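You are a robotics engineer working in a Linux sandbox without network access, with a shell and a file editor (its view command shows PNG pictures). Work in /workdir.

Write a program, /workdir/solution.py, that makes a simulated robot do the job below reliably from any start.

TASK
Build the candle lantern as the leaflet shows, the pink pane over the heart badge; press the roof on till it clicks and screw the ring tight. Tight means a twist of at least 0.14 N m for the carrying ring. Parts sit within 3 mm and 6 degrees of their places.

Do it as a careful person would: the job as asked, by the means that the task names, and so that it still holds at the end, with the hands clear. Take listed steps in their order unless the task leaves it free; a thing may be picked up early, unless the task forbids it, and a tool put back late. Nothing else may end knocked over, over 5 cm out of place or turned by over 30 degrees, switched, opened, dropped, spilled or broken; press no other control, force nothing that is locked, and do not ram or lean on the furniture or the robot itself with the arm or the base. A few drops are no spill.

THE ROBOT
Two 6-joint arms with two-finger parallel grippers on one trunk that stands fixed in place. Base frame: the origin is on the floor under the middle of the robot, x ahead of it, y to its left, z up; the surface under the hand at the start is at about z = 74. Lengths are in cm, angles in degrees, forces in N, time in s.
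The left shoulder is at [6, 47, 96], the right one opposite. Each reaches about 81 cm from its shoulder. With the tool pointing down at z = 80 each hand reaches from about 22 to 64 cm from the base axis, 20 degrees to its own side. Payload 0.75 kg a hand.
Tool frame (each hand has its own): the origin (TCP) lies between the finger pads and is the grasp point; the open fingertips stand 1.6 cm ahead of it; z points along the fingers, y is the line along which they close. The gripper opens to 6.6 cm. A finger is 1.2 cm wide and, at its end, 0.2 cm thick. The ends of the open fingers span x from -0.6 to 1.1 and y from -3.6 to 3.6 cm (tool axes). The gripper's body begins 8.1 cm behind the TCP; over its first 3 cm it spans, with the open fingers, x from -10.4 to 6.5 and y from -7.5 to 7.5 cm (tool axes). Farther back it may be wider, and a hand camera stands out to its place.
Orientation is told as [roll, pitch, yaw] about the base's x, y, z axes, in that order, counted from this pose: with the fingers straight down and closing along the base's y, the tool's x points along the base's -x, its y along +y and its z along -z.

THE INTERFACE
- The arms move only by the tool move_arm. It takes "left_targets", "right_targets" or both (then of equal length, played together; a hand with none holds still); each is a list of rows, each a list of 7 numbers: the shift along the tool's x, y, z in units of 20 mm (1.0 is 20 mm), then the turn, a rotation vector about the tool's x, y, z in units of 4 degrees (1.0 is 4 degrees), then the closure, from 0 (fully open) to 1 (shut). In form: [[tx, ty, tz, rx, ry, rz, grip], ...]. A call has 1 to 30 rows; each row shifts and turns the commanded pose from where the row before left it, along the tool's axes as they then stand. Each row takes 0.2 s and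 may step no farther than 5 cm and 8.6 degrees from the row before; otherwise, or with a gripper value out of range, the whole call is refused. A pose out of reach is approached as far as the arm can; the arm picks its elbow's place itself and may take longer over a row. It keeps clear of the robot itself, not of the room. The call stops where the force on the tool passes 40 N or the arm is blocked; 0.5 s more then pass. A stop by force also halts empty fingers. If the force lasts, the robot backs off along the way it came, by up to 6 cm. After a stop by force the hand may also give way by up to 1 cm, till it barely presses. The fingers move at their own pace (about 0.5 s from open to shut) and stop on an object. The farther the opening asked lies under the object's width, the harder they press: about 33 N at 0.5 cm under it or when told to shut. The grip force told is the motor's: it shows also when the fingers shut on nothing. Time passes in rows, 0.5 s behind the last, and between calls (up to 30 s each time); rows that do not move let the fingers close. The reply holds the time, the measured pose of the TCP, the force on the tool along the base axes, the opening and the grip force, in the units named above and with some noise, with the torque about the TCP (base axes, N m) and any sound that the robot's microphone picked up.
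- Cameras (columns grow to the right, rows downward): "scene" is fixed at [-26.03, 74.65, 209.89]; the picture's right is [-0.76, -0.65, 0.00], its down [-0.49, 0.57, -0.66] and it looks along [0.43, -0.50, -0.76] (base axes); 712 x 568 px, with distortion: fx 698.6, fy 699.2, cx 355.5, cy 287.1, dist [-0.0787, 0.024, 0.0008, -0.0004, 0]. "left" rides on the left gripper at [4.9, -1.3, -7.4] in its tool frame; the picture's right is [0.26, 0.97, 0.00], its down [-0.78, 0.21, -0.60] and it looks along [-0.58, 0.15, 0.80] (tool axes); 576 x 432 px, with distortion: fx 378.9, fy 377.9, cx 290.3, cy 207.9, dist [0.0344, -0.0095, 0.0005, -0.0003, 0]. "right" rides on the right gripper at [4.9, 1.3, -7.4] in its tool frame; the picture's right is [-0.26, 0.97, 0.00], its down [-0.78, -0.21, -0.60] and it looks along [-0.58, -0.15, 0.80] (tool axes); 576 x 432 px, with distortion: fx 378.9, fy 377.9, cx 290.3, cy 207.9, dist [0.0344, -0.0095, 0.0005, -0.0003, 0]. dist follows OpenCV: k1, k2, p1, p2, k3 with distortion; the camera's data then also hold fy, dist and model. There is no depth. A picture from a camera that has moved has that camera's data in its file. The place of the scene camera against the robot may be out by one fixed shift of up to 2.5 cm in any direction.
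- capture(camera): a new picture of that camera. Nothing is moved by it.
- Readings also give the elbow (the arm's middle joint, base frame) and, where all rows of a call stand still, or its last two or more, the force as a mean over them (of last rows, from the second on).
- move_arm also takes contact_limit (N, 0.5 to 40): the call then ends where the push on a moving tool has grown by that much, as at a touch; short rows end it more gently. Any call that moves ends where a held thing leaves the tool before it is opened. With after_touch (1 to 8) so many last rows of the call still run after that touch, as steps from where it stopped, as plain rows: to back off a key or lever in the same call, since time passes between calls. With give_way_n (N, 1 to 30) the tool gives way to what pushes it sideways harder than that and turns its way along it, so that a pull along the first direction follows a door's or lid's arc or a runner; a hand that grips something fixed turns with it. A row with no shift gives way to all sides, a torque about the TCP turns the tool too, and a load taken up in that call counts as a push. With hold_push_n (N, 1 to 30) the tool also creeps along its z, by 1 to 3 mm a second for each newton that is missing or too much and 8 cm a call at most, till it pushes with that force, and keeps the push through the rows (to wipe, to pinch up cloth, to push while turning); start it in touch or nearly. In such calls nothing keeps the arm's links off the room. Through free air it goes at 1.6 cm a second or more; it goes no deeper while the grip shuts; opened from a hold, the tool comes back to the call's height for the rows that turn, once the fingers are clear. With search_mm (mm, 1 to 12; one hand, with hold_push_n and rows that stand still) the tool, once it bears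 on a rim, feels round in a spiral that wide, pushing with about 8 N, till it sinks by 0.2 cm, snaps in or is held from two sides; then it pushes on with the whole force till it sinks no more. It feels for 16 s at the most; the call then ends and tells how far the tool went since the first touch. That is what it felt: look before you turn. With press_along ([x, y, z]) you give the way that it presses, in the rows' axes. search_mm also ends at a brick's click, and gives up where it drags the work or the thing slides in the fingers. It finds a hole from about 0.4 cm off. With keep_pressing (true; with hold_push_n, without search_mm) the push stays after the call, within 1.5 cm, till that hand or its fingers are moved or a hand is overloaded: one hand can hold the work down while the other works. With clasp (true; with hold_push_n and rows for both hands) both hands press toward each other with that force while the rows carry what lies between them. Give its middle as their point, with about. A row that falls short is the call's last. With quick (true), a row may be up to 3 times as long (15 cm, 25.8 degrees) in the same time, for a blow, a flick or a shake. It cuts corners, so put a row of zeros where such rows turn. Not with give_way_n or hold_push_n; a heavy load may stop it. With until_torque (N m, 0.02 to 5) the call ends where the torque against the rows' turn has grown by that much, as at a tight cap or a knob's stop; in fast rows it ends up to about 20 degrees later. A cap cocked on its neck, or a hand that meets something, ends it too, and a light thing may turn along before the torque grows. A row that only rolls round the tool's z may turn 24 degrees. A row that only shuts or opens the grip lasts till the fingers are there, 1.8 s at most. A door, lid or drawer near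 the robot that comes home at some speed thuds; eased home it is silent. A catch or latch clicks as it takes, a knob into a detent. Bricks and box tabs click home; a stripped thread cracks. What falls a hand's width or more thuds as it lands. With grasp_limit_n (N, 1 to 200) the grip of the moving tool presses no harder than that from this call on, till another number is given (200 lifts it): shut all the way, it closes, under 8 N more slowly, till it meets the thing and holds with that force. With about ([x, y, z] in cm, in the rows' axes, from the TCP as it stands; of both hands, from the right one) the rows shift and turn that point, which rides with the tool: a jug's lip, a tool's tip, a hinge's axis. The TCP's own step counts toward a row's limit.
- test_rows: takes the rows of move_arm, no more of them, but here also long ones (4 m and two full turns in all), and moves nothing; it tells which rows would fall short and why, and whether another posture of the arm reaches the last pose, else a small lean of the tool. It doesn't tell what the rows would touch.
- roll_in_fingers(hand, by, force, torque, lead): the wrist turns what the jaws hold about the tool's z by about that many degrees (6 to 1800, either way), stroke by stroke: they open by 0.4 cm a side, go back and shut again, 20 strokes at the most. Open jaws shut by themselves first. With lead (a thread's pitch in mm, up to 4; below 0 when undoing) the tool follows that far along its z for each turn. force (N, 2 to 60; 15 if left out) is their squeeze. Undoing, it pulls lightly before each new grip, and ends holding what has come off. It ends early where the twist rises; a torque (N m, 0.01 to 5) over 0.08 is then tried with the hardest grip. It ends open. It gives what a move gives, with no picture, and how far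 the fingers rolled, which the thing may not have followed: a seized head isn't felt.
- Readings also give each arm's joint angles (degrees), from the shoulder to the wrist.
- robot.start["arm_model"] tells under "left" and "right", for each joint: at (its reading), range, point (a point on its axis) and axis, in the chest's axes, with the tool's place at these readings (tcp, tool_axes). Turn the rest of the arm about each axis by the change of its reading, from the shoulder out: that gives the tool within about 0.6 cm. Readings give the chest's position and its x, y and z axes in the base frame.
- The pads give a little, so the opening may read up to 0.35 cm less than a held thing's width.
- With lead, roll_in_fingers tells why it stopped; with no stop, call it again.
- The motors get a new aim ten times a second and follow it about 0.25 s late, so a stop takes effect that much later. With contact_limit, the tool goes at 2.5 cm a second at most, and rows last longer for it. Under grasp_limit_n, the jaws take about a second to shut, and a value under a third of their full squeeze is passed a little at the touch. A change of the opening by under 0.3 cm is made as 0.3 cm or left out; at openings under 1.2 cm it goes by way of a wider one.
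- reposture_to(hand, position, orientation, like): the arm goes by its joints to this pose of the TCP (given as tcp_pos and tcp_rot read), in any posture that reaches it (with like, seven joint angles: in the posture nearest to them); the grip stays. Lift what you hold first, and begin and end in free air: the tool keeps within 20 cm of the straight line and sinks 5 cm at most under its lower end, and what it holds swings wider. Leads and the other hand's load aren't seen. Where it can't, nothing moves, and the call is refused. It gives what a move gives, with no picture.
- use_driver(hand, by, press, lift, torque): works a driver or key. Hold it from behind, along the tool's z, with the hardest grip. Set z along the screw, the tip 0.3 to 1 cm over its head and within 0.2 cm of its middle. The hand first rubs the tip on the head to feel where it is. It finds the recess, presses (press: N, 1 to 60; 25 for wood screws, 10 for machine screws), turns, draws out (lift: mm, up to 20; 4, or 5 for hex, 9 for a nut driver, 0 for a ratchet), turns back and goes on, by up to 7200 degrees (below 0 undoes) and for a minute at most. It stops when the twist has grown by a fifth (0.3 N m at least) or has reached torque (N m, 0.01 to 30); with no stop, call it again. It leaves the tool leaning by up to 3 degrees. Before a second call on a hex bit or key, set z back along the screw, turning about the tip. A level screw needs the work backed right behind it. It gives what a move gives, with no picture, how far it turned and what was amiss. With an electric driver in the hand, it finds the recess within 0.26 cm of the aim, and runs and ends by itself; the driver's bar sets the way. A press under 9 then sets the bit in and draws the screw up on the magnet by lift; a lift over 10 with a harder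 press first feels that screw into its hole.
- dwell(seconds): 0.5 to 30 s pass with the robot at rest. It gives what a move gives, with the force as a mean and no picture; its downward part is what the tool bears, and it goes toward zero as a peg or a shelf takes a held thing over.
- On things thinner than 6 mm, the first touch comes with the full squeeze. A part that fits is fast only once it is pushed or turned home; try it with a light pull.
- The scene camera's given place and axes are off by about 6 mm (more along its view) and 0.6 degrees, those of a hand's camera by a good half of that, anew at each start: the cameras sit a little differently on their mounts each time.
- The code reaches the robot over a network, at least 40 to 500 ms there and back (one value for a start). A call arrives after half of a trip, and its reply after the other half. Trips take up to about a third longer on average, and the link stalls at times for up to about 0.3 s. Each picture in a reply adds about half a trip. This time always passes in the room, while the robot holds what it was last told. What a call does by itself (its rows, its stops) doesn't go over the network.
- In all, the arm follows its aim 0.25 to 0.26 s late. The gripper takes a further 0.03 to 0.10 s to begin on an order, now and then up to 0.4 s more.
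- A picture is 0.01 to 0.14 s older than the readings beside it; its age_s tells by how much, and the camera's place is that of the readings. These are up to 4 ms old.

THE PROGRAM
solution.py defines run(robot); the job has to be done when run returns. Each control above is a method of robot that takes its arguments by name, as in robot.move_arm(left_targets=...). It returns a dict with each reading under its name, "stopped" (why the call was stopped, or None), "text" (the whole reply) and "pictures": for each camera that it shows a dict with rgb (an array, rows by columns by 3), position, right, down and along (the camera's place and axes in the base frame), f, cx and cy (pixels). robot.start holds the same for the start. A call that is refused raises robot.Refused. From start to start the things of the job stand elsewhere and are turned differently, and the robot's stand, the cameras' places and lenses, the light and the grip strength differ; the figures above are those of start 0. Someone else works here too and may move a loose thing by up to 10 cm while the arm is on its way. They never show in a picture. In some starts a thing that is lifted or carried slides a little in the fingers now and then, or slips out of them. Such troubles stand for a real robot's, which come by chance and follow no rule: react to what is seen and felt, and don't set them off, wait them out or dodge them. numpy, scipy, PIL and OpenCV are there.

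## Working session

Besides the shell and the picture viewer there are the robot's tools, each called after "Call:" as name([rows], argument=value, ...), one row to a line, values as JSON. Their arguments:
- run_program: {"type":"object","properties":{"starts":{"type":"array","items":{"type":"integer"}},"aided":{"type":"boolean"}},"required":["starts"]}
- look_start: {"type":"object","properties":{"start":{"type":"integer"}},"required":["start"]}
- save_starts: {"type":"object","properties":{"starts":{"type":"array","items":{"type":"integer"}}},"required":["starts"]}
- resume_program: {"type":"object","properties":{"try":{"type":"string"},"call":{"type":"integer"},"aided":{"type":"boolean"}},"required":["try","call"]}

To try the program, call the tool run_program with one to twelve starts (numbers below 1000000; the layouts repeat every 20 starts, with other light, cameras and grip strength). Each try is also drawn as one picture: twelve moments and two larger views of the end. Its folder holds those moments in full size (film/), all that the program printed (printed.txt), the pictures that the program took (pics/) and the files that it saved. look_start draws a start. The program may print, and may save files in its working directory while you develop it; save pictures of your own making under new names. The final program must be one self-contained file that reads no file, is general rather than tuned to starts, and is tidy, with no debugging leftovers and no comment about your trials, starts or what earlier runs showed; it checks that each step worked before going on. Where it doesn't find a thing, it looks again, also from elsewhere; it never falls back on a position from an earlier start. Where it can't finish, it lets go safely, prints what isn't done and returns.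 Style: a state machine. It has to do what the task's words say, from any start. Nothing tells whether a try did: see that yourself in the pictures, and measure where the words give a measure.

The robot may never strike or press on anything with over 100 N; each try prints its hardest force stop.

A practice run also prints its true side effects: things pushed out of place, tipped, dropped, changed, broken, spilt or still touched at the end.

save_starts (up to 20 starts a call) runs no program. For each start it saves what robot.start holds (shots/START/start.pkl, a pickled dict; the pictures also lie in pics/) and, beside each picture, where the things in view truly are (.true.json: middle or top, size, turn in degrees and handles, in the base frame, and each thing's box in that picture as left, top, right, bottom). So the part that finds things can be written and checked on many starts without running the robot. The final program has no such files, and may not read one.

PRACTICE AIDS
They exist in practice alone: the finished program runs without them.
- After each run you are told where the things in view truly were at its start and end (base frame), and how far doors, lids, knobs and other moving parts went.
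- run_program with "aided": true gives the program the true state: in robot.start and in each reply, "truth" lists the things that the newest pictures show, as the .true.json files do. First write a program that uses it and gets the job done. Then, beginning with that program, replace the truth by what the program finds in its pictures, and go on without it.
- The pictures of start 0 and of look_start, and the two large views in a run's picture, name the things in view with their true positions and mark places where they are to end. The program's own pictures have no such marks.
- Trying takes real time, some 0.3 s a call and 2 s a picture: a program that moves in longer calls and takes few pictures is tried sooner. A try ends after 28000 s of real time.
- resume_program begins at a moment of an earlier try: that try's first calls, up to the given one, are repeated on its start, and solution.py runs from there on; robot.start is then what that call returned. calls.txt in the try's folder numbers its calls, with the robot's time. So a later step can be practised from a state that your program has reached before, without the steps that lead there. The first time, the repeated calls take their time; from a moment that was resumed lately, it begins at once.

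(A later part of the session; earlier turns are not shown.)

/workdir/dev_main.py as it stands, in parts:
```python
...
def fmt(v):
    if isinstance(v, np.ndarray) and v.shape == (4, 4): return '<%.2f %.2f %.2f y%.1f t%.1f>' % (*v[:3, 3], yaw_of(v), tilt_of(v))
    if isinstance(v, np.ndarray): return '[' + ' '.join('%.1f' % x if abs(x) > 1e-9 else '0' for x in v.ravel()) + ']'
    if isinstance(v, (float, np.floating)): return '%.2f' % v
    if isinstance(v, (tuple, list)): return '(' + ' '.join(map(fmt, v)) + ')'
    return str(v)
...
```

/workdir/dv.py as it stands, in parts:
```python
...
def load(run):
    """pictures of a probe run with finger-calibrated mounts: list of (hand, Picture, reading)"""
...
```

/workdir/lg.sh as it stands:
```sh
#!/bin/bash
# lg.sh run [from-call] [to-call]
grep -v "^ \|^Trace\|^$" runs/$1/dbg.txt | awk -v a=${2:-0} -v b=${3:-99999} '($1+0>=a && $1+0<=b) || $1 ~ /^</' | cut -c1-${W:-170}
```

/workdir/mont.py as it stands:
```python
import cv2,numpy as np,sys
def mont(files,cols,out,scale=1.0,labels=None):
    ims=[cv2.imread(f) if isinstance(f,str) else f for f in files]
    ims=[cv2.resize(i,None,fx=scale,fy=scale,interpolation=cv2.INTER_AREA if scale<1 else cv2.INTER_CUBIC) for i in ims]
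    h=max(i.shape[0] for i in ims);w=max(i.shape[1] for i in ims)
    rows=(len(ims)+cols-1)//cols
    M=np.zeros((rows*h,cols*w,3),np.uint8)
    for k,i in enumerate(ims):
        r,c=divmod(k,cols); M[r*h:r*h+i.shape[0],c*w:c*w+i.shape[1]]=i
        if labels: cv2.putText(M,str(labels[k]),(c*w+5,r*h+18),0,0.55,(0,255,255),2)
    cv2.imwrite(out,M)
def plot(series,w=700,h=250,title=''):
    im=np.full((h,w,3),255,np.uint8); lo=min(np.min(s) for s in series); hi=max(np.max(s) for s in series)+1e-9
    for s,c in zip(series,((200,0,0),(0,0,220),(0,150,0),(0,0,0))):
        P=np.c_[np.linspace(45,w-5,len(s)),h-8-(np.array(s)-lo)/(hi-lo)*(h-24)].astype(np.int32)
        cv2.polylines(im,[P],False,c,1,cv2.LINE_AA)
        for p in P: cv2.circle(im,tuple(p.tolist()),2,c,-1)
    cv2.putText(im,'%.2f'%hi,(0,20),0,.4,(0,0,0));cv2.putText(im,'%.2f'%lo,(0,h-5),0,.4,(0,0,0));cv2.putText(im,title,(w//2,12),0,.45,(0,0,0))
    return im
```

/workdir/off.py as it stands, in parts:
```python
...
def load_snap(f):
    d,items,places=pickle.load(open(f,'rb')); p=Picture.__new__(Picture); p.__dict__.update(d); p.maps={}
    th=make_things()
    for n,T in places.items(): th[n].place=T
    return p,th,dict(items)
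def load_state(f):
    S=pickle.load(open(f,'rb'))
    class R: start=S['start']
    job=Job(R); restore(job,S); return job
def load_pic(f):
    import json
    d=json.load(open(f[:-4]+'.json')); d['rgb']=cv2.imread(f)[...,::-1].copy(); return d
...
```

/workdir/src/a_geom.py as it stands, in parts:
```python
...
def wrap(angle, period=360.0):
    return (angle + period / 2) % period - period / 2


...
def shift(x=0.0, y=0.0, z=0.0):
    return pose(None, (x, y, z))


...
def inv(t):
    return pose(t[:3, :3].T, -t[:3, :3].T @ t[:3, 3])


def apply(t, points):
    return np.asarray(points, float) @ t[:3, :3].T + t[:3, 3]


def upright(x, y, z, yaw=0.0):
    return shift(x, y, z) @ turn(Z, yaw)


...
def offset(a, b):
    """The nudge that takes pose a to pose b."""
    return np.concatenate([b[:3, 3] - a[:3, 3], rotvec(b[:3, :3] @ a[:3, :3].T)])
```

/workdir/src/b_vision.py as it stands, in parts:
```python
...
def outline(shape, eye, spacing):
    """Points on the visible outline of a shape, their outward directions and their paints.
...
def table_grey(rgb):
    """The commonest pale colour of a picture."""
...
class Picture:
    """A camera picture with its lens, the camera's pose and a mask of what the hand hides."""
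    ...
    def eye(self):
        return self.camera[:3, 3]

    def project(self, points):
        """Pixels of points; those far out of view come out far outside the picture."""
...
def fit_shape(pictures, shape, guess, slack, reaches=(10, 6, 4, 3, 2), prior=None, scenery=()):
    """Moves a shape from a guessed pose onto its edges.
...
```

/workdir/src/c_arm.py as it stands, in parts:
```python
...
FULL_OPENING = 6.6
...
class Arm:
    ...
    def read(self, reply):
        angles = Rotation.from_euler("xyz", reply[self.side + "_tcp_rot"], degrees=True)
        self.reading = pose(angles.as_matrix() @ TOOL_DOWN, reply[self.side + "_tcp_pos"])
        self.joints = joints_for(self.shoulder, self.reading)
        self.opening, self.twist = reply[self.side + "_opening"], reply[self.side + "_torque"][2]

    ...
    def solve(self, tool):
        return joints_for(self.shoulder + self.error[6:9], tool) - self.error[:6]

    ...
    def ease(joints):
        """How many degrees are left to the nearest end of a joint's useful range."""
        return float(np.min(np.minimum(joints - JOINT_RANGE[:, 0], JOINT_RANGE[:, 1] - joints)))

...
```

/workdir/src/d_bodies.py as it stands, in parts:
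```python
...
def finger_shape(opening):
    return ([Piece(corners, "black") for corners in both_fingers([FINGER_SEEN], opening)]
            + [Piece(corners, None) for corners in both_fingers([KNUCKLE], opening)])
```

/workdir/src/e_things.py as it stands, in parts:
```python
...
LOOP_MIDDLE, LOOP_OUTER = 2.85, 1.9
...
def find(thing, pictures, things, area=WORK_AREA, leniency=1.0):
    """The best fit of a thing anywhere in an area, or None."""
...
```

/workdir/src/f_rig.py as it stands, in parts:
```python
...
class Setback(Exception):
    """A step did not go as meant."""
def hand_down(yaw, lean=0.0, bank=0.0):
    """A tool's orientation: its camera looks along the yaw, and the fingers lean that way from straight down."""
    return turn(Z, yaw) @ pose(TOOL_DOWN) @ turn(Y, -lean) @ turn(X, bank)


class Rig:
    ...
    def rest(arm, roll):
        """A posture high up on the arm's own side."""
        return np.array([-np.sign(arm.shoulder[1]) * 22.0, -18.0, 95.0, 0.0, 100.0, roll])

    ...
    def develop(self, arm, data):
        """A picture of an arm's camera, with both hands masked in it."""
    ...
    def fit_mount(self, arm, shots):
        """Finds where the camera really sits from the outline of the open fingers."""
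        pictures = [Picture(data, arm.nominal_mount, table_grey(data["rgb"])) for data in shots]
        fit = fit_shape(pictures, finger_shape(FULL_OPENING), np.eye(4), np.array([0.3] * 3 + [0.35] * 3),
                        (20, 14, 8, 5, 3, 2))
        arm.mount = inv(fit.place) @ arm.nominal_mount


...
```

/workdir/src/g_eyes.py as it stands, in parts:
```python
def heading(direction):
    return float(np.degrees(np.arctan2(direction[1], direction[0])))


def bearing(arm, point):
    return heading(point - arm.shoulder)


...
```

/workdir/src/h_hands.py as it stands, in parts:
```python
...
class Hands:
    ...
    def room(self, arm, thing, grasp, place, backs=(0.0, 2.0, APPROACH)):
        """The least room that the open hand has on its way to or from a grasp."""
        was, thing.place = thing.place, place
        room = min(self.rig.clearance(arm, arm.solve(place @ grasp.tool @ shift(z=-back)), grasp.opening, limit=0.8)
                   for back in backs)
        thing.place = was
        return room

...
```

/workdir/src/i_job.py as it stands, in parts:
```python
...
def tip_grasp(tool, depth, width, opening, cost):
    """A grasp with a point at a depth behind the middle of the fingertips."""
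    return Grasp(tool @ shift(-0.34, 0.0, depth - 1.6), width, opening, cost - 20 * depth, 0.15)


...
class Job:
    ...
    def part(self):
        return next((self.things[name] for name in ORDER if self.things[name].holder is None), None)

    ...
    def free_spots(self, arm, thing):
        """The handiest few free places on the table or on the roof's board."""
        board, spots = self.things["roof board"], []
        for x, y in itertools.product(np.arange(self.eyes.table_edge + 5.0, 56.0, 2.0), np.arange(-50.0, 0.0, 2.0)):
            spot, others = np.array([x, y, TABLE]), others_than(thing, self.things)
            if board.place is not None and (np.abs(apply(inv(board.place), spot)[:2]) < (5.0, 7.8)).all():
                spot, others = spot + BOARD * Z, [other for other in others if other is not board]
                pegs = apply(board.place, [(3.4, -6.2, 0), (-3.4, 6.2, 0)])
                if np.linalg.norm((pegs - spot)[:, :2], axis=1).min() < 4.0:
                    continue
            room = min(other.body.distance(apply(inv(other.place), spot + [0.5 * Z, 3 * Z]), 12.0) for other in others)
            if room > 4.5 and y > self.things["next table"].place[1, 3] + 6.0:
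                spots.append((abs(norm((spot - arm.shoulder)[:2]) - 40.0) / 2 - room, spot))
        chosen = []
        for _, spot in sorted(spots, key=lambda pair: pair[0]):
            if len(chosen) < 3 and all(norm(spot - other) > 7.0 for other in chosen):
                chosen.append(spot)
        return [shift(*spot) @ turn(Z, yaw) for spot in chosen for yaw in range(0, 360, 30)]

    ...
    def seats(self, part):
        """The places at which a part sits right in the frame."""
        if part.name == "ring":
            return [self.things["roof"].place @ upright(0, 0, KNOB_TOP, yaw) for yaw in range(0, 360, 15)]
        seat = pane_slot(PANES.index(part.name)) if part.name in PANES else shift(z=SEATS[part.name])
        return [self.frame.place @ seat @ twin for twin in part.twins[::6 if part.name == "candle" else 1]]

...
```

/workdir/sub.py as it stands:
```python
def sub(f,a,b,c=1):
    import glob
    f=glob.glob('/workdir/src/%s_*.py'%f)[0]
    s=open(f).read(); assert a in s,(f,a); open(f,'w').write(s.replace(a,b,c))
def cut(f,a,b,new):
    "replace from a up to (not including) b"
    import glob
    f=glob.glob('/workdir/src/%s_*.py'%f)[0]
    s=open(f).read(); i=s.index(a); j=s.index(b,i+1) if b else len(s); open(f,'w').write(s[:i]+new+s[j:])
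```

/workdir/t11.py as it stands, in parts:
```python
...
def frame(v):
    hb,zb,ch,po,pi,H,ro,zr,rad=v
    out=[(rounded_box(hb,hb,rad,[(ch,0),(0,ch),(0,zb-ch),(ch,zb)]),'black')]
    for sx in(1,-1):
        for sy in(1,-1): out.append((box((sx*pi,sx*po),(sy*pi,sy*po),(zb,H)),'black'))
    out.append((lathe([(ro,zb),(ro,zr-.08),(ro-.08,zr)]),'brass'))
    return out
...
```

```bash
cd /workdir && cat src/d_bodies.py | sed -n 1,65p; cat > p3.py <<'E'
from off import *
for s in (21,22,23,24,25,27,28,29,30,31,32,38):
    fs=sorted(glob.glob('runs/022_start%d/state_*.pkl'%s),key=lambda f:int(f.split('_')[-1][:-4]))
    job=load_state(fs[3])
    print(s,*[' %s mount '%a.side[0]+fmt(offset(a.nominal_mount,a.mount)*[10,10,10,57,57,57])+' e '+fmt(a.error) for a in job.rig.arms[:1]], fmt(np.sqrt(np.diag(job.eyes.calibration.covariance))[:12]))
E
python p3.py; W=120 ./lg.sh 022_start21 0 63 | grep "anchor\|sight" | tr '\n' ';'
```

```text
# ----------------------------------------------------------------------------------------------
# Coarse bodies for keeping clear of things
# ----------------------------------------------------------------------------------------------
class Body:
    """A union of convex hulls, with points along their edges."""

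    def __init__(self, corner_sets, spacing=0.8):
        planes, skin = [], []
        for corners in corner_sets:
            hull = ConvexHull(corners)
            planes.append(np.unique(hull.equations.round(4) + 0.0, axis=0))
            for face, (triangle, neighbours) in enumerate(zip(hull.simplices, hull.neighbors)):
                for k, other in enumerate(neighbours):
                    if other > face and hull.equations[face, :3] @ hull.equations[other, :3] < 0.999:
                        a, b = corners[np.delete(triangle, k)]
                        skin.append(np.linspace(a, b, int(norm(b - a) / spacing) + 2))
        self.starts = np.cumsum([0] + [len(p) for p in planes[:-1]])
        self.planes, self.skin = np.concatenate(planes), np.unique(np.concatenate(skin).round(2), axis=0)
        self.middle = (self.skin.min(0) + self.skin.max(0)) / 2
        self.half = self.skin.max(0) - self.middle

    def distance(self, points, limit):
        points = points[(np.abs(points - self.middle) < self.half + limit).all(1)]
        if not len(points):
            return limit
        sides = points @ self.planes[:, :3].T + self.planes[:, 3]
        return min(limit, float(np.maximum.reduceat(sides, self.starts, axis=1).min()))


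def separation(first, second, limit):
    """How far two (body, place) pairs are apart, up to a limit."""
    (a, at_a), (b, at_b) = first, second
    if norm(apply(at_a, a.middle) - apply(at_b, b.middle)) > norm(a.half) + norm(b.half) + limit:
        return limit
    between = inv(at_a) @ at_b
    return b.distance(apply(inv(between), a.skin), a.distance(apply(between, b.skin), limit))


def both_fingers(corner_sets, opening):
    return [(corners + (0, opening / 2, 0)) * (1, side, 1) for side in (1, -1) for corners in corner_sets]


FINGER_ROOT = [(-2.04, 0.48, -4.07), (2.07, 0.3, -4.07), (-2.04, 2.27, -4.07), (2.07, 2.27, -4.07)]
FINGER_SEEN = np.concatenate([box((-0.165, 0.853), (0, 0.075), (1.6,)), FINGER_ROOT])
FINGER_FELT = np.concatenate([box((-0.17, 0.86), (0, 0.2), (1.6,)), FINGER_ROOT])
KNUCKLE = np.concatenate([box((-2.1, 2.1), (0.3, 2.3), (-4.0,)), box((-2.6, 2.62), (0.3, 2.3), (-4.9, -6.0)),
                          box((-2.0, 1.8), (0.3, 2.3), (-8.1,))])
PALM = [box((-2.8, 3.0), (-7.5, 7.5), (-11.1, -7.8)), box((3.0, 6.6), (-2.9, 2.9), (-10.5, -6.6)),
        box((-10.5, -2.0), (-2.6, 2.6), (-14.0, -8.0)), box((-3.5, 3.5), (-3.5, 3.5), (-23.0, -11.0))]
PALM_BODY, PALM_SHAPE = Body(PALM, 1.2), [Piece(corners, None) for corners in PALM]
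STAND_BODY = Body([box((0.0, 17.2), (-60.0, 60.0), (70.0, 84.3))], 1.0)
FOREARM_BODY = Body([box((-3.0, 3.0), (-3.5, 3.5), (-2.0, FOREARM))], 2.0)


@functools.lru_cache(None)
def finger_body(opening):
    return Body(both_fingers([FINGER_FELT, KNUCKLE], opening), 0.6)


@functools.lru_cache(None)
def finger_shape(opening):
    return ([Piece(corners, "black") for corners in both_fingers([FINGER_SEEN], opening)]
            + [Piece(corners, None) for corners in both_fingers([KNUCKLE], opening)])
21  l mount [-7.4 -1.6 -0.9 -0.1 -0.2 -1.2] e [1.0 -0.5 -1.0 -5.4 0.9 1.8 0.2 0.3 -1.5 -0.6 -0.3 0.0] [0.5 0.2 0.3 0.1 0.2 0.3 0.6 0.4 0.2 0.1 0.1 0.3]
22  l mount [-0.2 -0.7 -0.7 0.1 -0.1 0.1] e [0.0 0.1 -0.1 -0.1 0.4 2.1 -0.0 0.1 0.0 -0.1 -0.1 0.0] [0.5 0.2 0.2 0.1 0.2 0.4 0.6 0.4 0.2 0.1 0.1 0.3]
23  l mount [-0.4 -0.2 -2.7 0.4 0.4 -0.0] e [0.2 -0.1 0.1 -0.6 0.9 0.4 -0.1 0.1 -0.1 -0.2 -0.2 0.0] [0.5 0.2 0.2 0.1 0.2 0.4 0.6 0.4 0.2 0.1 0.1 0.3]
24  l mount [2.6 -0.2 -0.4 0.2 0.4 -0.1] e [-0.8 0.2 -0.5 2.5 -0.6 0.6 -0.1 -0.2 -0.2 -0.1 -0.2 0.0] [0.5 0.2 0.3 0.1 0.2 0.4 0.6 0.4 0.2 0.1 0.1 0.3]
25  l mount [-1.6 2.4 0.2 0.2 -0.1 -0.3] e [0.0 -0.0 -0.0 0.3 1.3 0.1 -0.1 0.0 -0.1 -0.2 -0.1 0.0] [0.5 0.2 0.3 0.1 0.2 0.4 0.6 0.4 0.2 0.1 0.1 0.3]
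27  l mount [4.3 -0.1 -6.1 0.6 -0.1 -0.5] e [-1.2 -0.0 0.2 4.2 -0.6 -4.9 -0.1 -0.1 -0.2 -0.2 -0.1 -0.0] [0.5 0.2 0.3 0.1 0.2 0.3 0.6 0.4 0.2 0.1 0.1 0.3]
28  l mount [0.7 2.6 -0.4 0.2 -0.1 -0.3] e [-0.9 -0.0 0.3 3.6 0.5 1.1 -0.1 -0.2 -0.1 -0.3 -0.1 0.0] [0.5 0.2 0.2 0.1 0.2 0.4 0.6 0.4 0.2 0.1 0.1 0.3]
29  l mount [-3.3 2.1 -0.2 0.6 -0.1 -0.1] e [0.8 -0.2 0.1 -2.0 0.3 -0.5 0.1 0.3 -0.0 -0.1 0.1 -0.0] [0.5 0.2 0.3 0.1 0.2 0.3 0.7 0.5 0.2 0.1 0.1 0.3]
30  l mount [-0.6 0.2 0.8 0.0 0.2 -0.1] e [0.2 0.1 -0.6 -1.7 -0.4 -3.7 -0.1 0.1 -0.2 -0.3 -0.2 -0.0] [0.5 0.2 0.2 0.1 0.1 0.3 0.6 0.4 0.2 0.1 0.1 0.3]
31  l mount [0.9 0.9 -9.0 0.3 -0.1 -0.4] e [0.2 -0.1 -0.3 -1.7 0.1 -1.7 0.1 0.1 -0.1 0.0 0.1 -0.0] [0.5 0.2 0.3 0.1 0.2 0.4 0.6 0.4 0.2 0.1 0.1 0.3]
32  l mount [-1.4 -1.9 -0.5 0.3 -0.4 -0.5] e [-0.2 0.0 -0.3 2.5 2.3 0.1 -0.0 -0.0 -0.1 -0.3 0.1 0.0] [0.5 0.2 0.2 0.1 0.2 0.4 0.6 0.4 0.2 0.1 0.1 0.3]
38  l mount [-0.1 1.9 -2.0 0.2 -0.1 -0.0] e [-0.5 -0.1 -0.4 1.5 -0.5 -1.8 -0.1 -0.0 -0.2 -0.1 -0.1 -0.0] [0.5 0.2 0.3 0.1 0.2 0.3 0.6 0.4 0.2 0.1 0.1 0.3]
20 40s anchor right 258 0.95 0.33;20 40s anchor left 231 0.98 4.52;20 40s anchor left 178 0.88 3.34;22 50s sight left (382 0.89) 4.85 True;24 54s sight left (342 0.91) 20.60 True;26 60s sight left (315 0.77) 15.33 True;28 65s sight left (284 0.86) 19.04 True;31 75s sight right (401 0.90) 0.59 True;33 79s sight right (367 0.93) 1.36 True;35 85s sight right (341 0.88) 0.73 True;37 90s sight right (305 0.91) 1.56 True;50 132s sight left (347 0.85) 2.88 True;52 136s sight left (325 0.88) 10.17 True;54 142s sight left (213 0.67) 6.90 True;58 151s sight right (401 0.96) 1.26 True;60 155s sight right (333 0.88) 1.18 True;62 161s sight right (341 0.87) 2.42 True;
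```

```bash
cd /workdir && ls runs/022_start21/pics | head -20 | tr '\n' ' '; cat > p3.py <<'E'
from off import *
job=load_state('runs/022_start21/state_38.pkl'); a=job.left
fs=sorted(glob.glob('runs/022_start21/pics/*left.png'))[1:5]; print(fs)
shots=[load_pic(f) for f in fs]
ims=[]
for reaches in ((20, 14, 8, 5, 3, 2),(40,30,20,14,8,5,3,2)):
    pictures = [Picture(d, a.nominal_mount, table_grey(d["rgb"])) for d in shots]
    fit = fit_shape(pictures, finger_shape(FULL_OPENING), np.eye(4), np.array([0.3] * 3 + [0.35] * 3), reaches)
    print(fit.support,fit.matched,fmt(offset(a.nominal_mount,inv(fit.place)@a.nominal_mount)*[10,10,10,57,57,57]))
    p=pictures[1]; im=cv2.resize(p.raw[...,::-1],None,fx=1.4,fy=1.4); im=np.clip((im/255.)**.6*265,0,255).astype(np.uint8)
    for T,c in ((np.eye(4),(255,0,0)),(fit.place,(0,0,255))):
        P,O,_=outline(finger_shape(FULL_OPENING),apply(inv(T),p.eye),5/380)
        for u in p.project(apply(T,P)): cv2.circle(im,tuple(np.round(u*1.4).astype(int).tolist()),1,c,-1)
    ims.append(im[::-1,::-1])
cv2.imwrite('v/a.png',np.hstack(ims))
E
python p3.py
```

```text
000_left.json 000_left.png 000_right.json 000_right.png 000_scene.json 000_scene.png 005_left.json 005_left.png 008_left.json 008_left.png 010_left.json 010_left.png 013_left.json 013_left.png 017_right.json 017_right.png 019_right.json 019_right.png 022_right.json 022_right.png ['runs/022_start21/pics/005_left.png', 'runs/022_start21/pics/008_left.png', 'runs/022_start21/pics/010_left.png', 'runs/022_start21/pics/013_left.png']
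0.45209580838323354 604 [-7.4 -1.6 -0.9 -0.1 -0.2 -1.2]
0.8001474926253688 1085 [-9.7 3.5 9.6 -0.1 -0.6 -0.1]
```

View /workdir/v/a.png

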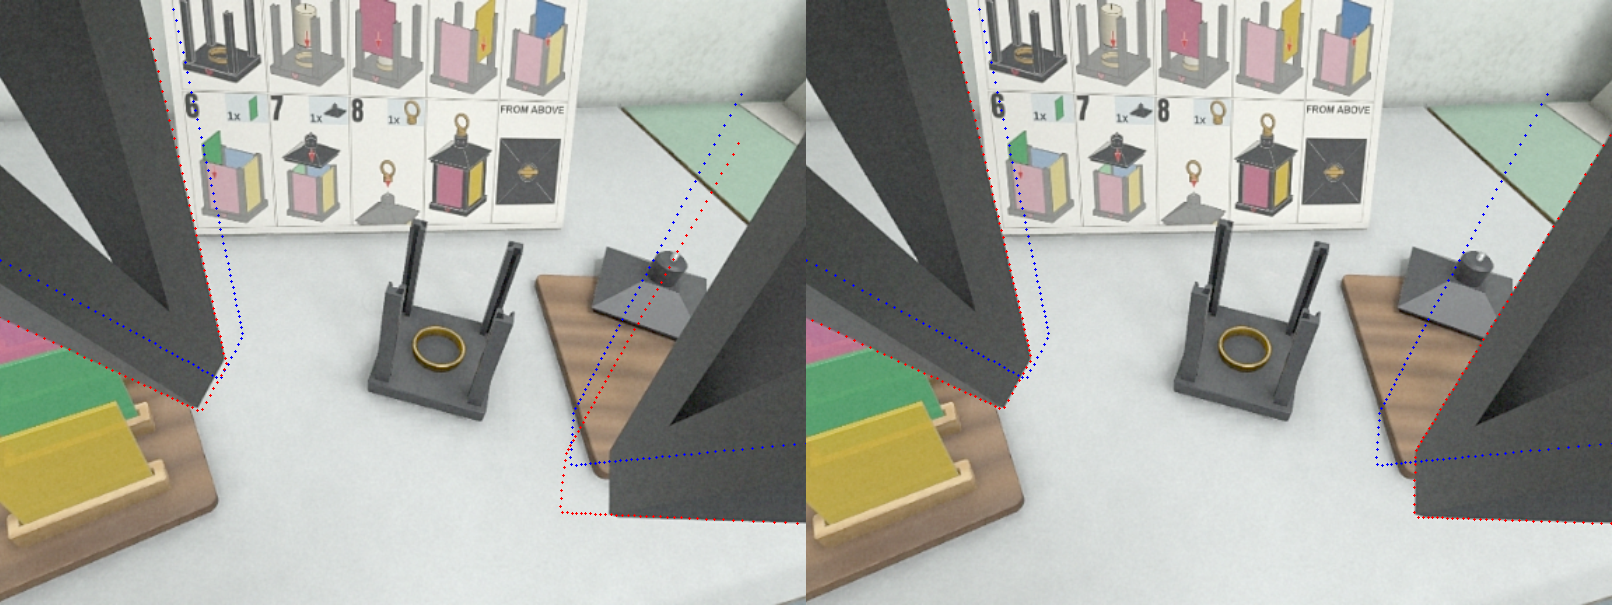

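```bash
cd /workdir && cat > p3.py <<'E'
from off import *
for s in (21,22,23,24,25,27,28,29,30,31,32,38):
  job=load_state(sorted(glob.glob('runs/022_start%d/state_*.pkl'%s))[0]); line='%d'%s
  for a in job.rig.arms:
    shots=[load_pic(f) for f in sorted(glob.glob('runs/022_start%d/pics/*%s.png'%(s,a.side)))[1:5]]
    pictures = [Picture(d, a.nominal_mount, table_grey(d["rgb"])) for d in shots]
    line+=' | old '+fmt(offset(a.nominal_mount,a.mount)[:3]*10)
    for g in (np.eye(4),shift(0.8,0,0),shift(-0.8,0,0),shift(0,0,.8),shift(0,0,-.8))[:3]:
        fit = fit_shape(pictures, finger_shape(FULL_OPENING), g, np.array([0.4] * 3 + [0.35] * 3), (50,40,30,20,14,8,5,3,2),prior=np.eye(4))
        line+=' %.2f'%fit.support
    line+=fmt(offset(a.nominal_mount,inv(fit.place)@a.nominal_mount)*[10,10,10,57,57,57])
  print(line)
E
python p3.py
```

```text
21 | old [-7.4 -1.6 -0.9] 0.80 0.80 0.19[4.6 -4.9 21.9 0.2 -0.1 -0.1] | old [-2.9 -1.6 -2.0] 0.82 0.82 0.82[-2.9 -1.6 -2.0 -0.4 0.0 0.1]
22 | old [-0.2 -0.7 -0.7] 0.88 0.88 0.88[-0.2 -0.7 -0.7 0.1 -0.1 0.1] | old [0.9 3.8 -1.7] 0.90 0.90 0.90[0.9 3.8 -1.7 -0.3 0.3 0.3]
23 | old [-0.4 -0.2 -2.7] 0.76 0.76 0.76[-0.4 -0.2 -2.7 0.4 0.4 -0.0] | old [4.5 2.8 -8.4] 0.81 0.81 0.81[4.5 2.8 -8.4 -0.5 0.0 0.2]
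24 | old [2.6 -0.2 -0.4] 0.82 0.82 0.82[2.6 -0.2 -0.4 0.2 0.4 -0.1] | old [-0.6 0.7 -1.1] 0.81 0.81 0.81[-0.6 0.7 -1.1 -0.4 0.3 0.4]
25 | old [-1.6 2.4 0.2] 0.86 0.86 0.86[-1.6 2.4 0.2 0.2 -0.1 -0.3] | old [-1.3 -2.8 7.2] 0.84 0.84 0.84[-1.3 -2.8 7.2 -0.2 0.4 0.1]
27 | old [4.3 -0.1 -6.1] 0.91 0.91 0.91[4.3 -0.1 -6.1 0.6 -0.1 -0.5] | old [2.0 -2.6 -2.1] 0.78 0.78 0.78[2.0 -2.6 -2.1 -0.4 0.2 0.2]
28 | old [0.7 2.6 -0.4] 0.87 0.87 0.87[0.7 2.6 -0.4 0.2 -0.1 -0.3] | old [0.4 2.2 0.2] 0.76 0.76 0.76[0.4 2.2 0.2 -0.2 0.0 0.3]
29 | old [-3.3 2.1 -0.2] 0.84 0.84 0.84[-3.3 2.1 -0.2 0.6 -0.1 -0.1] | old [0.5 -2.4 2.5] 0.81 0.81 0.81[0.5 -2.4 2.5 0.2 0.1 0.1]
30 | old [-0.6 0.2 0.8] 0.91 0.91 0.91[-0.6 0.2 0.8 0.0 0.2 -0.1] | old [0.8 0.7 -0.8] 0.77 0.77 0.77[0.8 0.7 -0.8 0.1 -0.1 0.1]
31 | old [0.9 0.9 -9.0] 0.83 0.83 0.83[0.9 0.9 -9.1 0.3 -0.1 -0.4] | old [-1.7 4.3 -0.3] 0.84 0.84 0.84[-1.7 4.3 -0.3 -0.3 0.1 0.2]
32 | old [-1.4 -1.9 -0.5] 0.89 0.89 0.89[-1.4 -1.9 -0.5 0.3 -0.4 -0.5] | old [-4.1 -0.6 1.9] 0.87 0.87 0.87[-4.1 -0.6 1.9 -0.0 -0.1 -0.1]
38 | old [-0.1 1.9 -2.0] 0.87 0.87 0.87[-0.1 1.9 -2.0 0.2 -0.1 -0.0] | old [-1.4 0.9 0.0] 0.83 0.83 0.83[-1.4 0.9 0.0 -0.2 0.4 0.4]
```

```bash
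cd /workdir && cat > p3.py <<'E'
from sub import *
cut('f','        fit = fit_shape(pictures, finger_shape(FULL_OPENING), np.eye(4)','        arm.mount = inv(fit.place)','''        fits = [fit_shape(pictures, finger_shape(FULL_OPENING), shift(*guess), np.array([0.4] * 3 + [0.35] * 3),
                          (50, 40, 30, 20, 14, 8, 5, 3, 2), np.eye(4)) for guess in 0.7 * np.array([0 * X, X, -X, Z, -Z])]
        fit = max(fits, key=lambda fit: fit.matched)
        if fit.support < 0.55:
            raise Setback(f"the {arm.side} camera does not see its fingers plainly")
''')
from off import *
job=load_state(sorted(glob.glob('runs/022_start29/state_3*.pkl'))[-1]); rig=job.rig
print(job.part.name)
ring=job.things['ring']
for a in rig.arms: a.joints=rig.rest(a,0.); a.error=np.zeros(12); a.load=None
for site in ((29,-1,-17),(33,1,10),(38,-2.5,-20),(28.5,-10,0),(42,5,0)):
  job.frame.place=upright(*site[:2],74,site[2])
  for a in rig.arms:
    row=[]
    for al in (72,82,92,102,112):
      for sg in (1,-1):
        g=tip_grasp(shift(z=LOOP_MIDDLE)@hand_down(90,sg*al),.4,3.55,5.2,0)
        best=(-99,0)
        for seat in job.seats(ring):
            e=min(a.ease(a.solve(shift(z=h)@seat@g.tool)) for h in (0,2))
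            if e>best[0] and job.hands.room(a,ring,g,seat)>.25: best=(e,heading((seat@g.tool)[:3,2])-bearing(a,seat[:3,3]),a.solve(seat@g.tool),(seat@g.tool)[2,0])
        row.append('%d:%.0f'%(sg*al,best[0])+('(%.0f %s)'%(wrap(best[1]),'up' if best[3]>0 else 'dn') if best[0]>0 else ''))
    print(site,a.side,*row)
E
python p3.py
```

```text
ring
(29, -1, -17) left 72:33(-58 dn) -72:32(-58 up) 82:29(-58 dn) -82:28(-58 up) 92:22(-58 dn) -92:22(-58 up) 102:1(-43 dn) -102:15(-58 up) 112:-99 -112:-99
(29, -1, -17) right 72:36(55 dn) -72:36(55 up) 82:27(55 dn) -82:27(55 up) 92:22(-65 dn) -92:20(55 up) 102:-6 -102:6(85 up) 112:-99 -112:-99
(33, 1, 10) left 72:34(55 dn) -72:34(55 up) 82:27(55 dn) -82:24(-65 up) 92:20(-65 dn) -92:19(-65 up) 102:-28 -102:-8 112:-99 -112:-99
(33, 1, 10) right 72:34(-51 dn) -72:33(-51 up) 82:27(54 dn) -82:27(54 up) 92:19(54 dn) -92:19(54 up) 102:-3 -102:11(54 up) 112:-99 -112:-99
(38, -2.5, -20) left 72:27(52 dn) -72:27(52 up) 82:24(52 dn) -82:23(52 up) 92:17(-53 dn) -92:17(-53 up) 102:9(-53 dn) -102:9(-53 up) 112:-99 -112:-99
(38, -2.5, -20) right 72:30(-59 dn) -72:29(-59 up) 82:26(-59 dn) -82:25(-59 up) 92:21(-59 dn) -92:20(-59 up) 102:-35 -102:-8 112:-99 -112:-99
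(28.5, -10, 0) left 72:26(38 dn) -72:25(38 up) 82:20(-52 dn) -82:20(-52 up) 92:16(-52 dn) -92:15(-52 up) 102:-19 -102:-7 112:-99 -112:-99
(28.5, -10, 0) right 72:37(61 dn) -72:42(61 up) 82:30(61 dn) -82:35(61 up) 92:25(61 dn) -92:29(61 up) 102:-7 -102:10(46 up) 112:-99 -112:-99
(42, 5, 0) left 72:33(49 dn) -72:32(49 up) 82:27(-56 dn) -82:26(-56 up) 92:20(-56 dn) -92:20(-56 up) 102:-2 -102:12(-56 up) 112:-99 -112:-99
(42, 5, 0) right 72:26(-40 dn) -72:26(-40 up) 82:18(50 dn) -82:17(50 up) 92:14(50 dn) -92:13(50 up) 102:-9 -102:6(50 up) 112:-20 -112:-21
```

```bash
cd /workdir && grep " all " runs/022_start28/dbg.txt | sed 's/(pink.*leafle/.. /' | cut -c1-330; W=150 ./lg.sh 022_start28 320 357 | grep -v sight; grep " all " runs/022_start29/dbg.txt | sed 's/(pink.*leafle/.. /' | cut -c1-330;  W=150 ./lg.sh 022_start29 370 383 | grep -v "sight\|chosen"; grep -A12 "^--- 8" t1.txt | grep ring; cat > p3.py <<'E'
from off import *
def near(run,call,k):
    fs=sorted(glob.glob('runs/%s/pics/*_*.png'%run)); calls=open('runs/%s/calls.txt'%run).read().splitlines()
    return fs,calls
fs,calls=near('022_start28',0,0); print(calls[325:334]); print(len(fs),fs[-1])
E
python p3.py
```

```text
20 43s all ((frame <38.79 -0.24 74.00 y59.4 t0.0>) (roof <41.62 -20.19 75.19 y38.2 t0.7>) (ring None) (candle <28.26 -6.06 75.86 y7.0 t87.5>) ..  <58.40 -1.40 74.00 y-100.0 t0.0>) (next t <18.00 -50.00 74.00 y0.0 t0.0>)) 18.00
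38 100s all ((frame <38.62 -0.42 74.00 y58.9 t0.0>) (roof <41.34 -20.37 75.25 y38.1 t0.9>) (ring <20.41 -23.29 75.73 y3.3 t104.3>) (candle <28.09 -6.09 76.01 y6.1 t90.4>) ..  <58.40 -1.90 74.00 y-99.0 t0.0>) (next t <17.50 -51.00 74.00 y0.0 t0.0>)) 17.50
323 792s == STATE check_part
323 792s sits roof left False
325 797s sits roof right False
325 797s SITS roof False
325 797s == STATE fetch_part
330 810s inspect ring 2 None
356 874s SETBACK the ring is not to be found
356 874s == STATE recover
356 874s == STATE check_frame
20 41s all ((frame <51.59 -2.82 74.00 y80.6 t0.0>) (roof <50.18 -24.15 75.16 y58.4 t1.3>) (ring <41.16 -36.05 75.77 y3.2 t12.7>) (candle <29.43 -18.30 76.21 y74.9 t91.2>) ..  <74.90 -3.50 74.00 y-85.0 t0.0>) (next t <29.50 -56.00 74.00 y0.0 t0.0>)) 29.50
38 99s all ((frame <51.62 -2.64 74.00 y80.7 t0.0>) (roof <50.39 -24.13 74.93 y58.4 t1.5>) (ring <37.52 17.71 75.46 y67.5 t9.1>) (candle <29.55 -18.23 75.95 y74.7 t91.0>) ..  <74.40 -3.00 74.00 y-85.0 t0.0>) (next t <29.75 -56.00 74.00 y0.0 t0.0>)) 29.75
371 877s == STATE check_part
371 877s sits roof left False
373 883s sits roof right False
373 883s SITS roof False
373 883s == STATE fetch_part
377 892s inspect ring 2 None
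383 907s inspect ring 2 (0.73 221 <41.24 -35.58 76.81 y78.7 t122.9>)
   carrying ring [20.0, -24.9, 75.0] [3.8, 2.0, 4.7] -173.0 88 [73.2, 76.9] {}
['326 801.0 s move_arm', '327 801.4 s capture', '328 807.6 s move_arm', '329 809.5 s move_arm', '330 809.9 s capture', '331 816.6 s move_arm', '332 817.0 s capture', '333 820.0 s move_arm', '334 820.3 s capture']
172 runs/022_start28/pics/613_left.png
```

```bash
cd /workdir && cat >> off.py <<'E'
def pics(run):
    "call number -> picture file"
    fs=[f for f in sorted(glob.glob('/workdir/runs/%s/pics/*.png'%run),key=lambda f:int(f.split('/')[-1].split('_')[0])) if '/000_' not in f]
    cs=[int(l.split()[0]) for l in open('/workdir/runs/%s/calls.txt'%run) if 'capture' in l and l[0].isdigit()]
    return dict(zip(cs[-len(fs):],fs))
def state_at(run,call):
    fs=[(int(f.split('_')[-1][:-4]),f) for f in glob.glob('/workdir/runs/%s/state_*.pkl'%run)]
    return load_state(max(x for x in fs if x[0]<=call)[1])
def picture_at(job,run,call):
    f=pics(run)[call]; a=job.left if 'left' in f else job.right
    for n,name,k,r in pickle.load(open('/workdir/runs/%s/log.pkl'%run,'rb')):
        if n<call:
            for e in job.rig.arms: e.read(r)
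    return job.rig.develop(a,load_pic(f))
def up(p,s=1,g=.8):
    im=cv2.resize(p.raw[::-1,::-1,::-1],None,fx=s,fy=s,interpolation=cv2.INTER_AREA if s<1 else cv2.INTER_CUBIC); return np.clip((im/255.)**g*260,0,255).astype(np.uint8)
E
cat > p3.py <<'E'
from off import *
ims=[]
for run,calls in (('022_start28',(327,330,332,334,336,338)),('022_start25',(386,389,416))):
  P=pics(run); print(run,[c for c in P if calls[0]-5<c<calls[-1]+30])
  for c in calls:
    c=min(P,key=lambda k:abs(k-c)); job=state_at(run,c); p=picture_at(job,run,c); ims.append(up(p,.85))
mont(ims,3,'v/a.png')
E
python p3.py
```

```text
022_start28 [327, 330, 332, 334, 336, 338, 340, 342, 345, 347, 349, 351, 353, 355, 358, 360, 362, 365, 367]
022_start25 [384, 386, 389, 400, 402, 404, 407, 409, 411, 414, 416, 419, 421, 423, 426, 428, 430, 433, 435, 437, 439, 441, 443]
```

View /workdir/v/a.png

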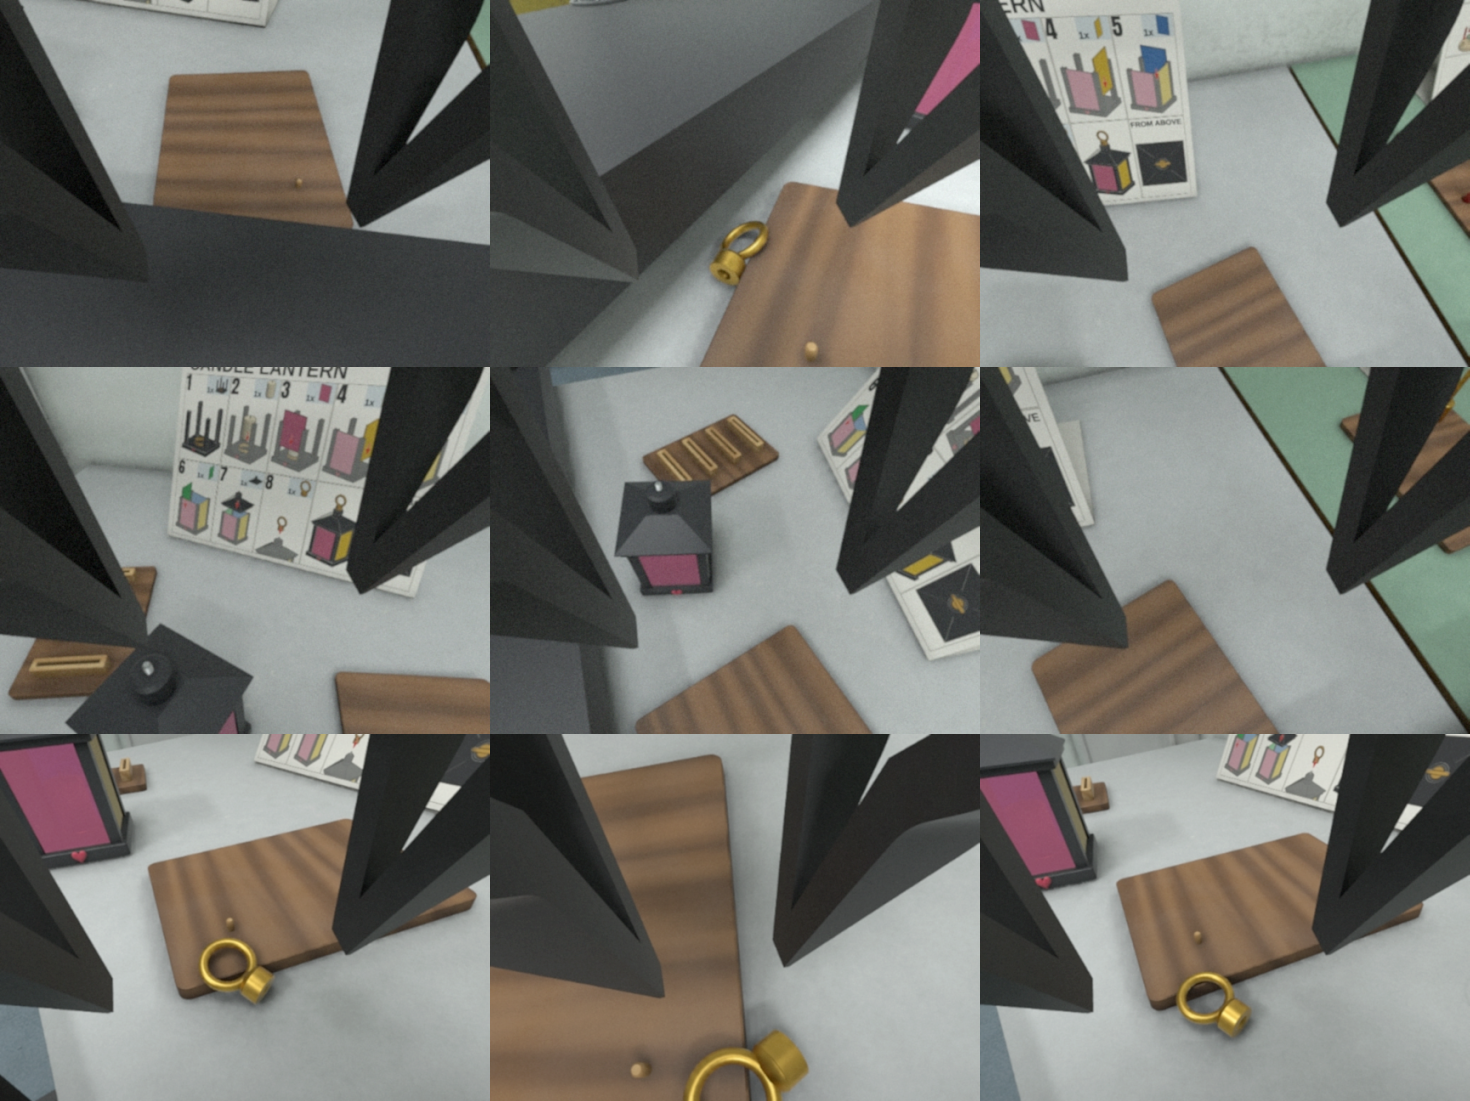

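```bash
cd /workdir && W=170 ./lg.sh 022_start25 380 445 | grep -v "sight\|chosen ring.*3.55" ; cat > p3.py <<'E'
from off import *
def ov(p,items,c,r=70,s=3):
    im=cv2.resize(p.raw[...,::-1],None,fx=s,fy=s,interpolation=cv2.INTER_CUBIC); im=np.clip((im/255.)**.75*265,0,255).astype(np.uint8)
    for th,T in items:
        if T is None: continue
        P,O,_=outline(th.shape,apply(inv(T),p.eye),3/380)
        for u in p.project(apply(T,P)):
            if np.abs(u).max()<3000: cv2.circle(im,tuple(np.round((u+.5)*s-.5).astype(int).tolist()),1,(0,0,255) if th.name=='ring' else (255,255,0),-1)
    u=np.clip(p.project(c),r,np.array([576,432])-r).astype(int)
    return im[(u[1]-r)*s:(u[1]+r)*s,(u[0]-r)*s:(u[0]+r)*s][::-1,::-1]
open('off.py','a').write(__import__('inspect').getsource(ov)) if 'def ov(' not in open('off.py').read() else 0
ims=[]
p,th,it=load_snap(glob.glob('runs/022_start25/s389a*.pkl')[0]); ims.append(ov(p,[(th['ring'],it['ring']),(th['roof board'],th['roof board'].place)],apply(it['ring'],2*Z)))
for run,calls in (('022_start25',(384,386)),('022_start25',(414,416)),('022_start25',(428,430)),('022_start28',(330,))):
    job=state_at(run,calls[0]); ps=[picture_at(job,run,c) for c in calls]; ring=job.things['ring']; c=ring.middle
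    t=time.time(); fit=find(ring,ps,job.things,np.repeat(c[:2],2)+(-6,6,-6,6),.5); print(calls,fit and (fit.support,fit.matched,fmt(fit.place)),time.time()-t)
    for p in ps: ims.append(ov(p,[(ring,fit and fit.place),(job.things['roof board'],job.things['roof board'].place)],c))
mont(ims,4,'v/a.png',.9)
E
python p3.py
```

```text
380 764s == STATE check_part
380 764s sits roof left False
382 768s sits roof right False
382 768s SITS roof False
382 768s == STATE fetch_part
386 775s inspect ring 2 (0.47 153 <38.26 -29.58 75.55 y-106.8 t93.1>)
386 775s chosen ring -2.36 <38.29 -29.78 76.49 y-111.3 t165.2> <41.50 -25.85 77.37 y0.0 t180.0> 2.04
389 782s last look ring (0.35 47 [-2.9 0.1 -0.2 0.0 -0.1 0.1])
394 790s closed 0.00 2.04 [2.9 1.7 2.7 0.4 -0.6 -0.0]
396 793s SETBACK the fingers missed the ring
396 793s == STATE recover
397 796s == STATE check_frame
412 833s == STATE fetch_part
416 841s inspect ring 2 (0.62 129 <36.04 -31.98 74.62 y-163.5 t82.6>)
416 841s SETBACK the ring lies where the hand cannot take it
416 841s == STATE recover
417 846s == STATE check_frame
431 882s == STATE fetch_part
431 882s inspect ring 0 None
439 895s inspect ring 0 None
441 898s inspect ring 0 None
443 902s inspect ring 0 None
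(384, 386) (0.4894894894894895, 163, '<38.21 -29.67 75.65 y-107.1 t94.4>') 0.5951776504516602
(414, 416) (0.6336633663366337, 128, '<35.99 -31.98 74.72 y-166.2 t84.6>') 0.5922703742980957
(428, 430) None 0.20006918907165527
(330,) (0.8571428571428571, 96, '<19.77 -26.59 74.37 y156.3 t86.9>') 0.23459267616271973
```

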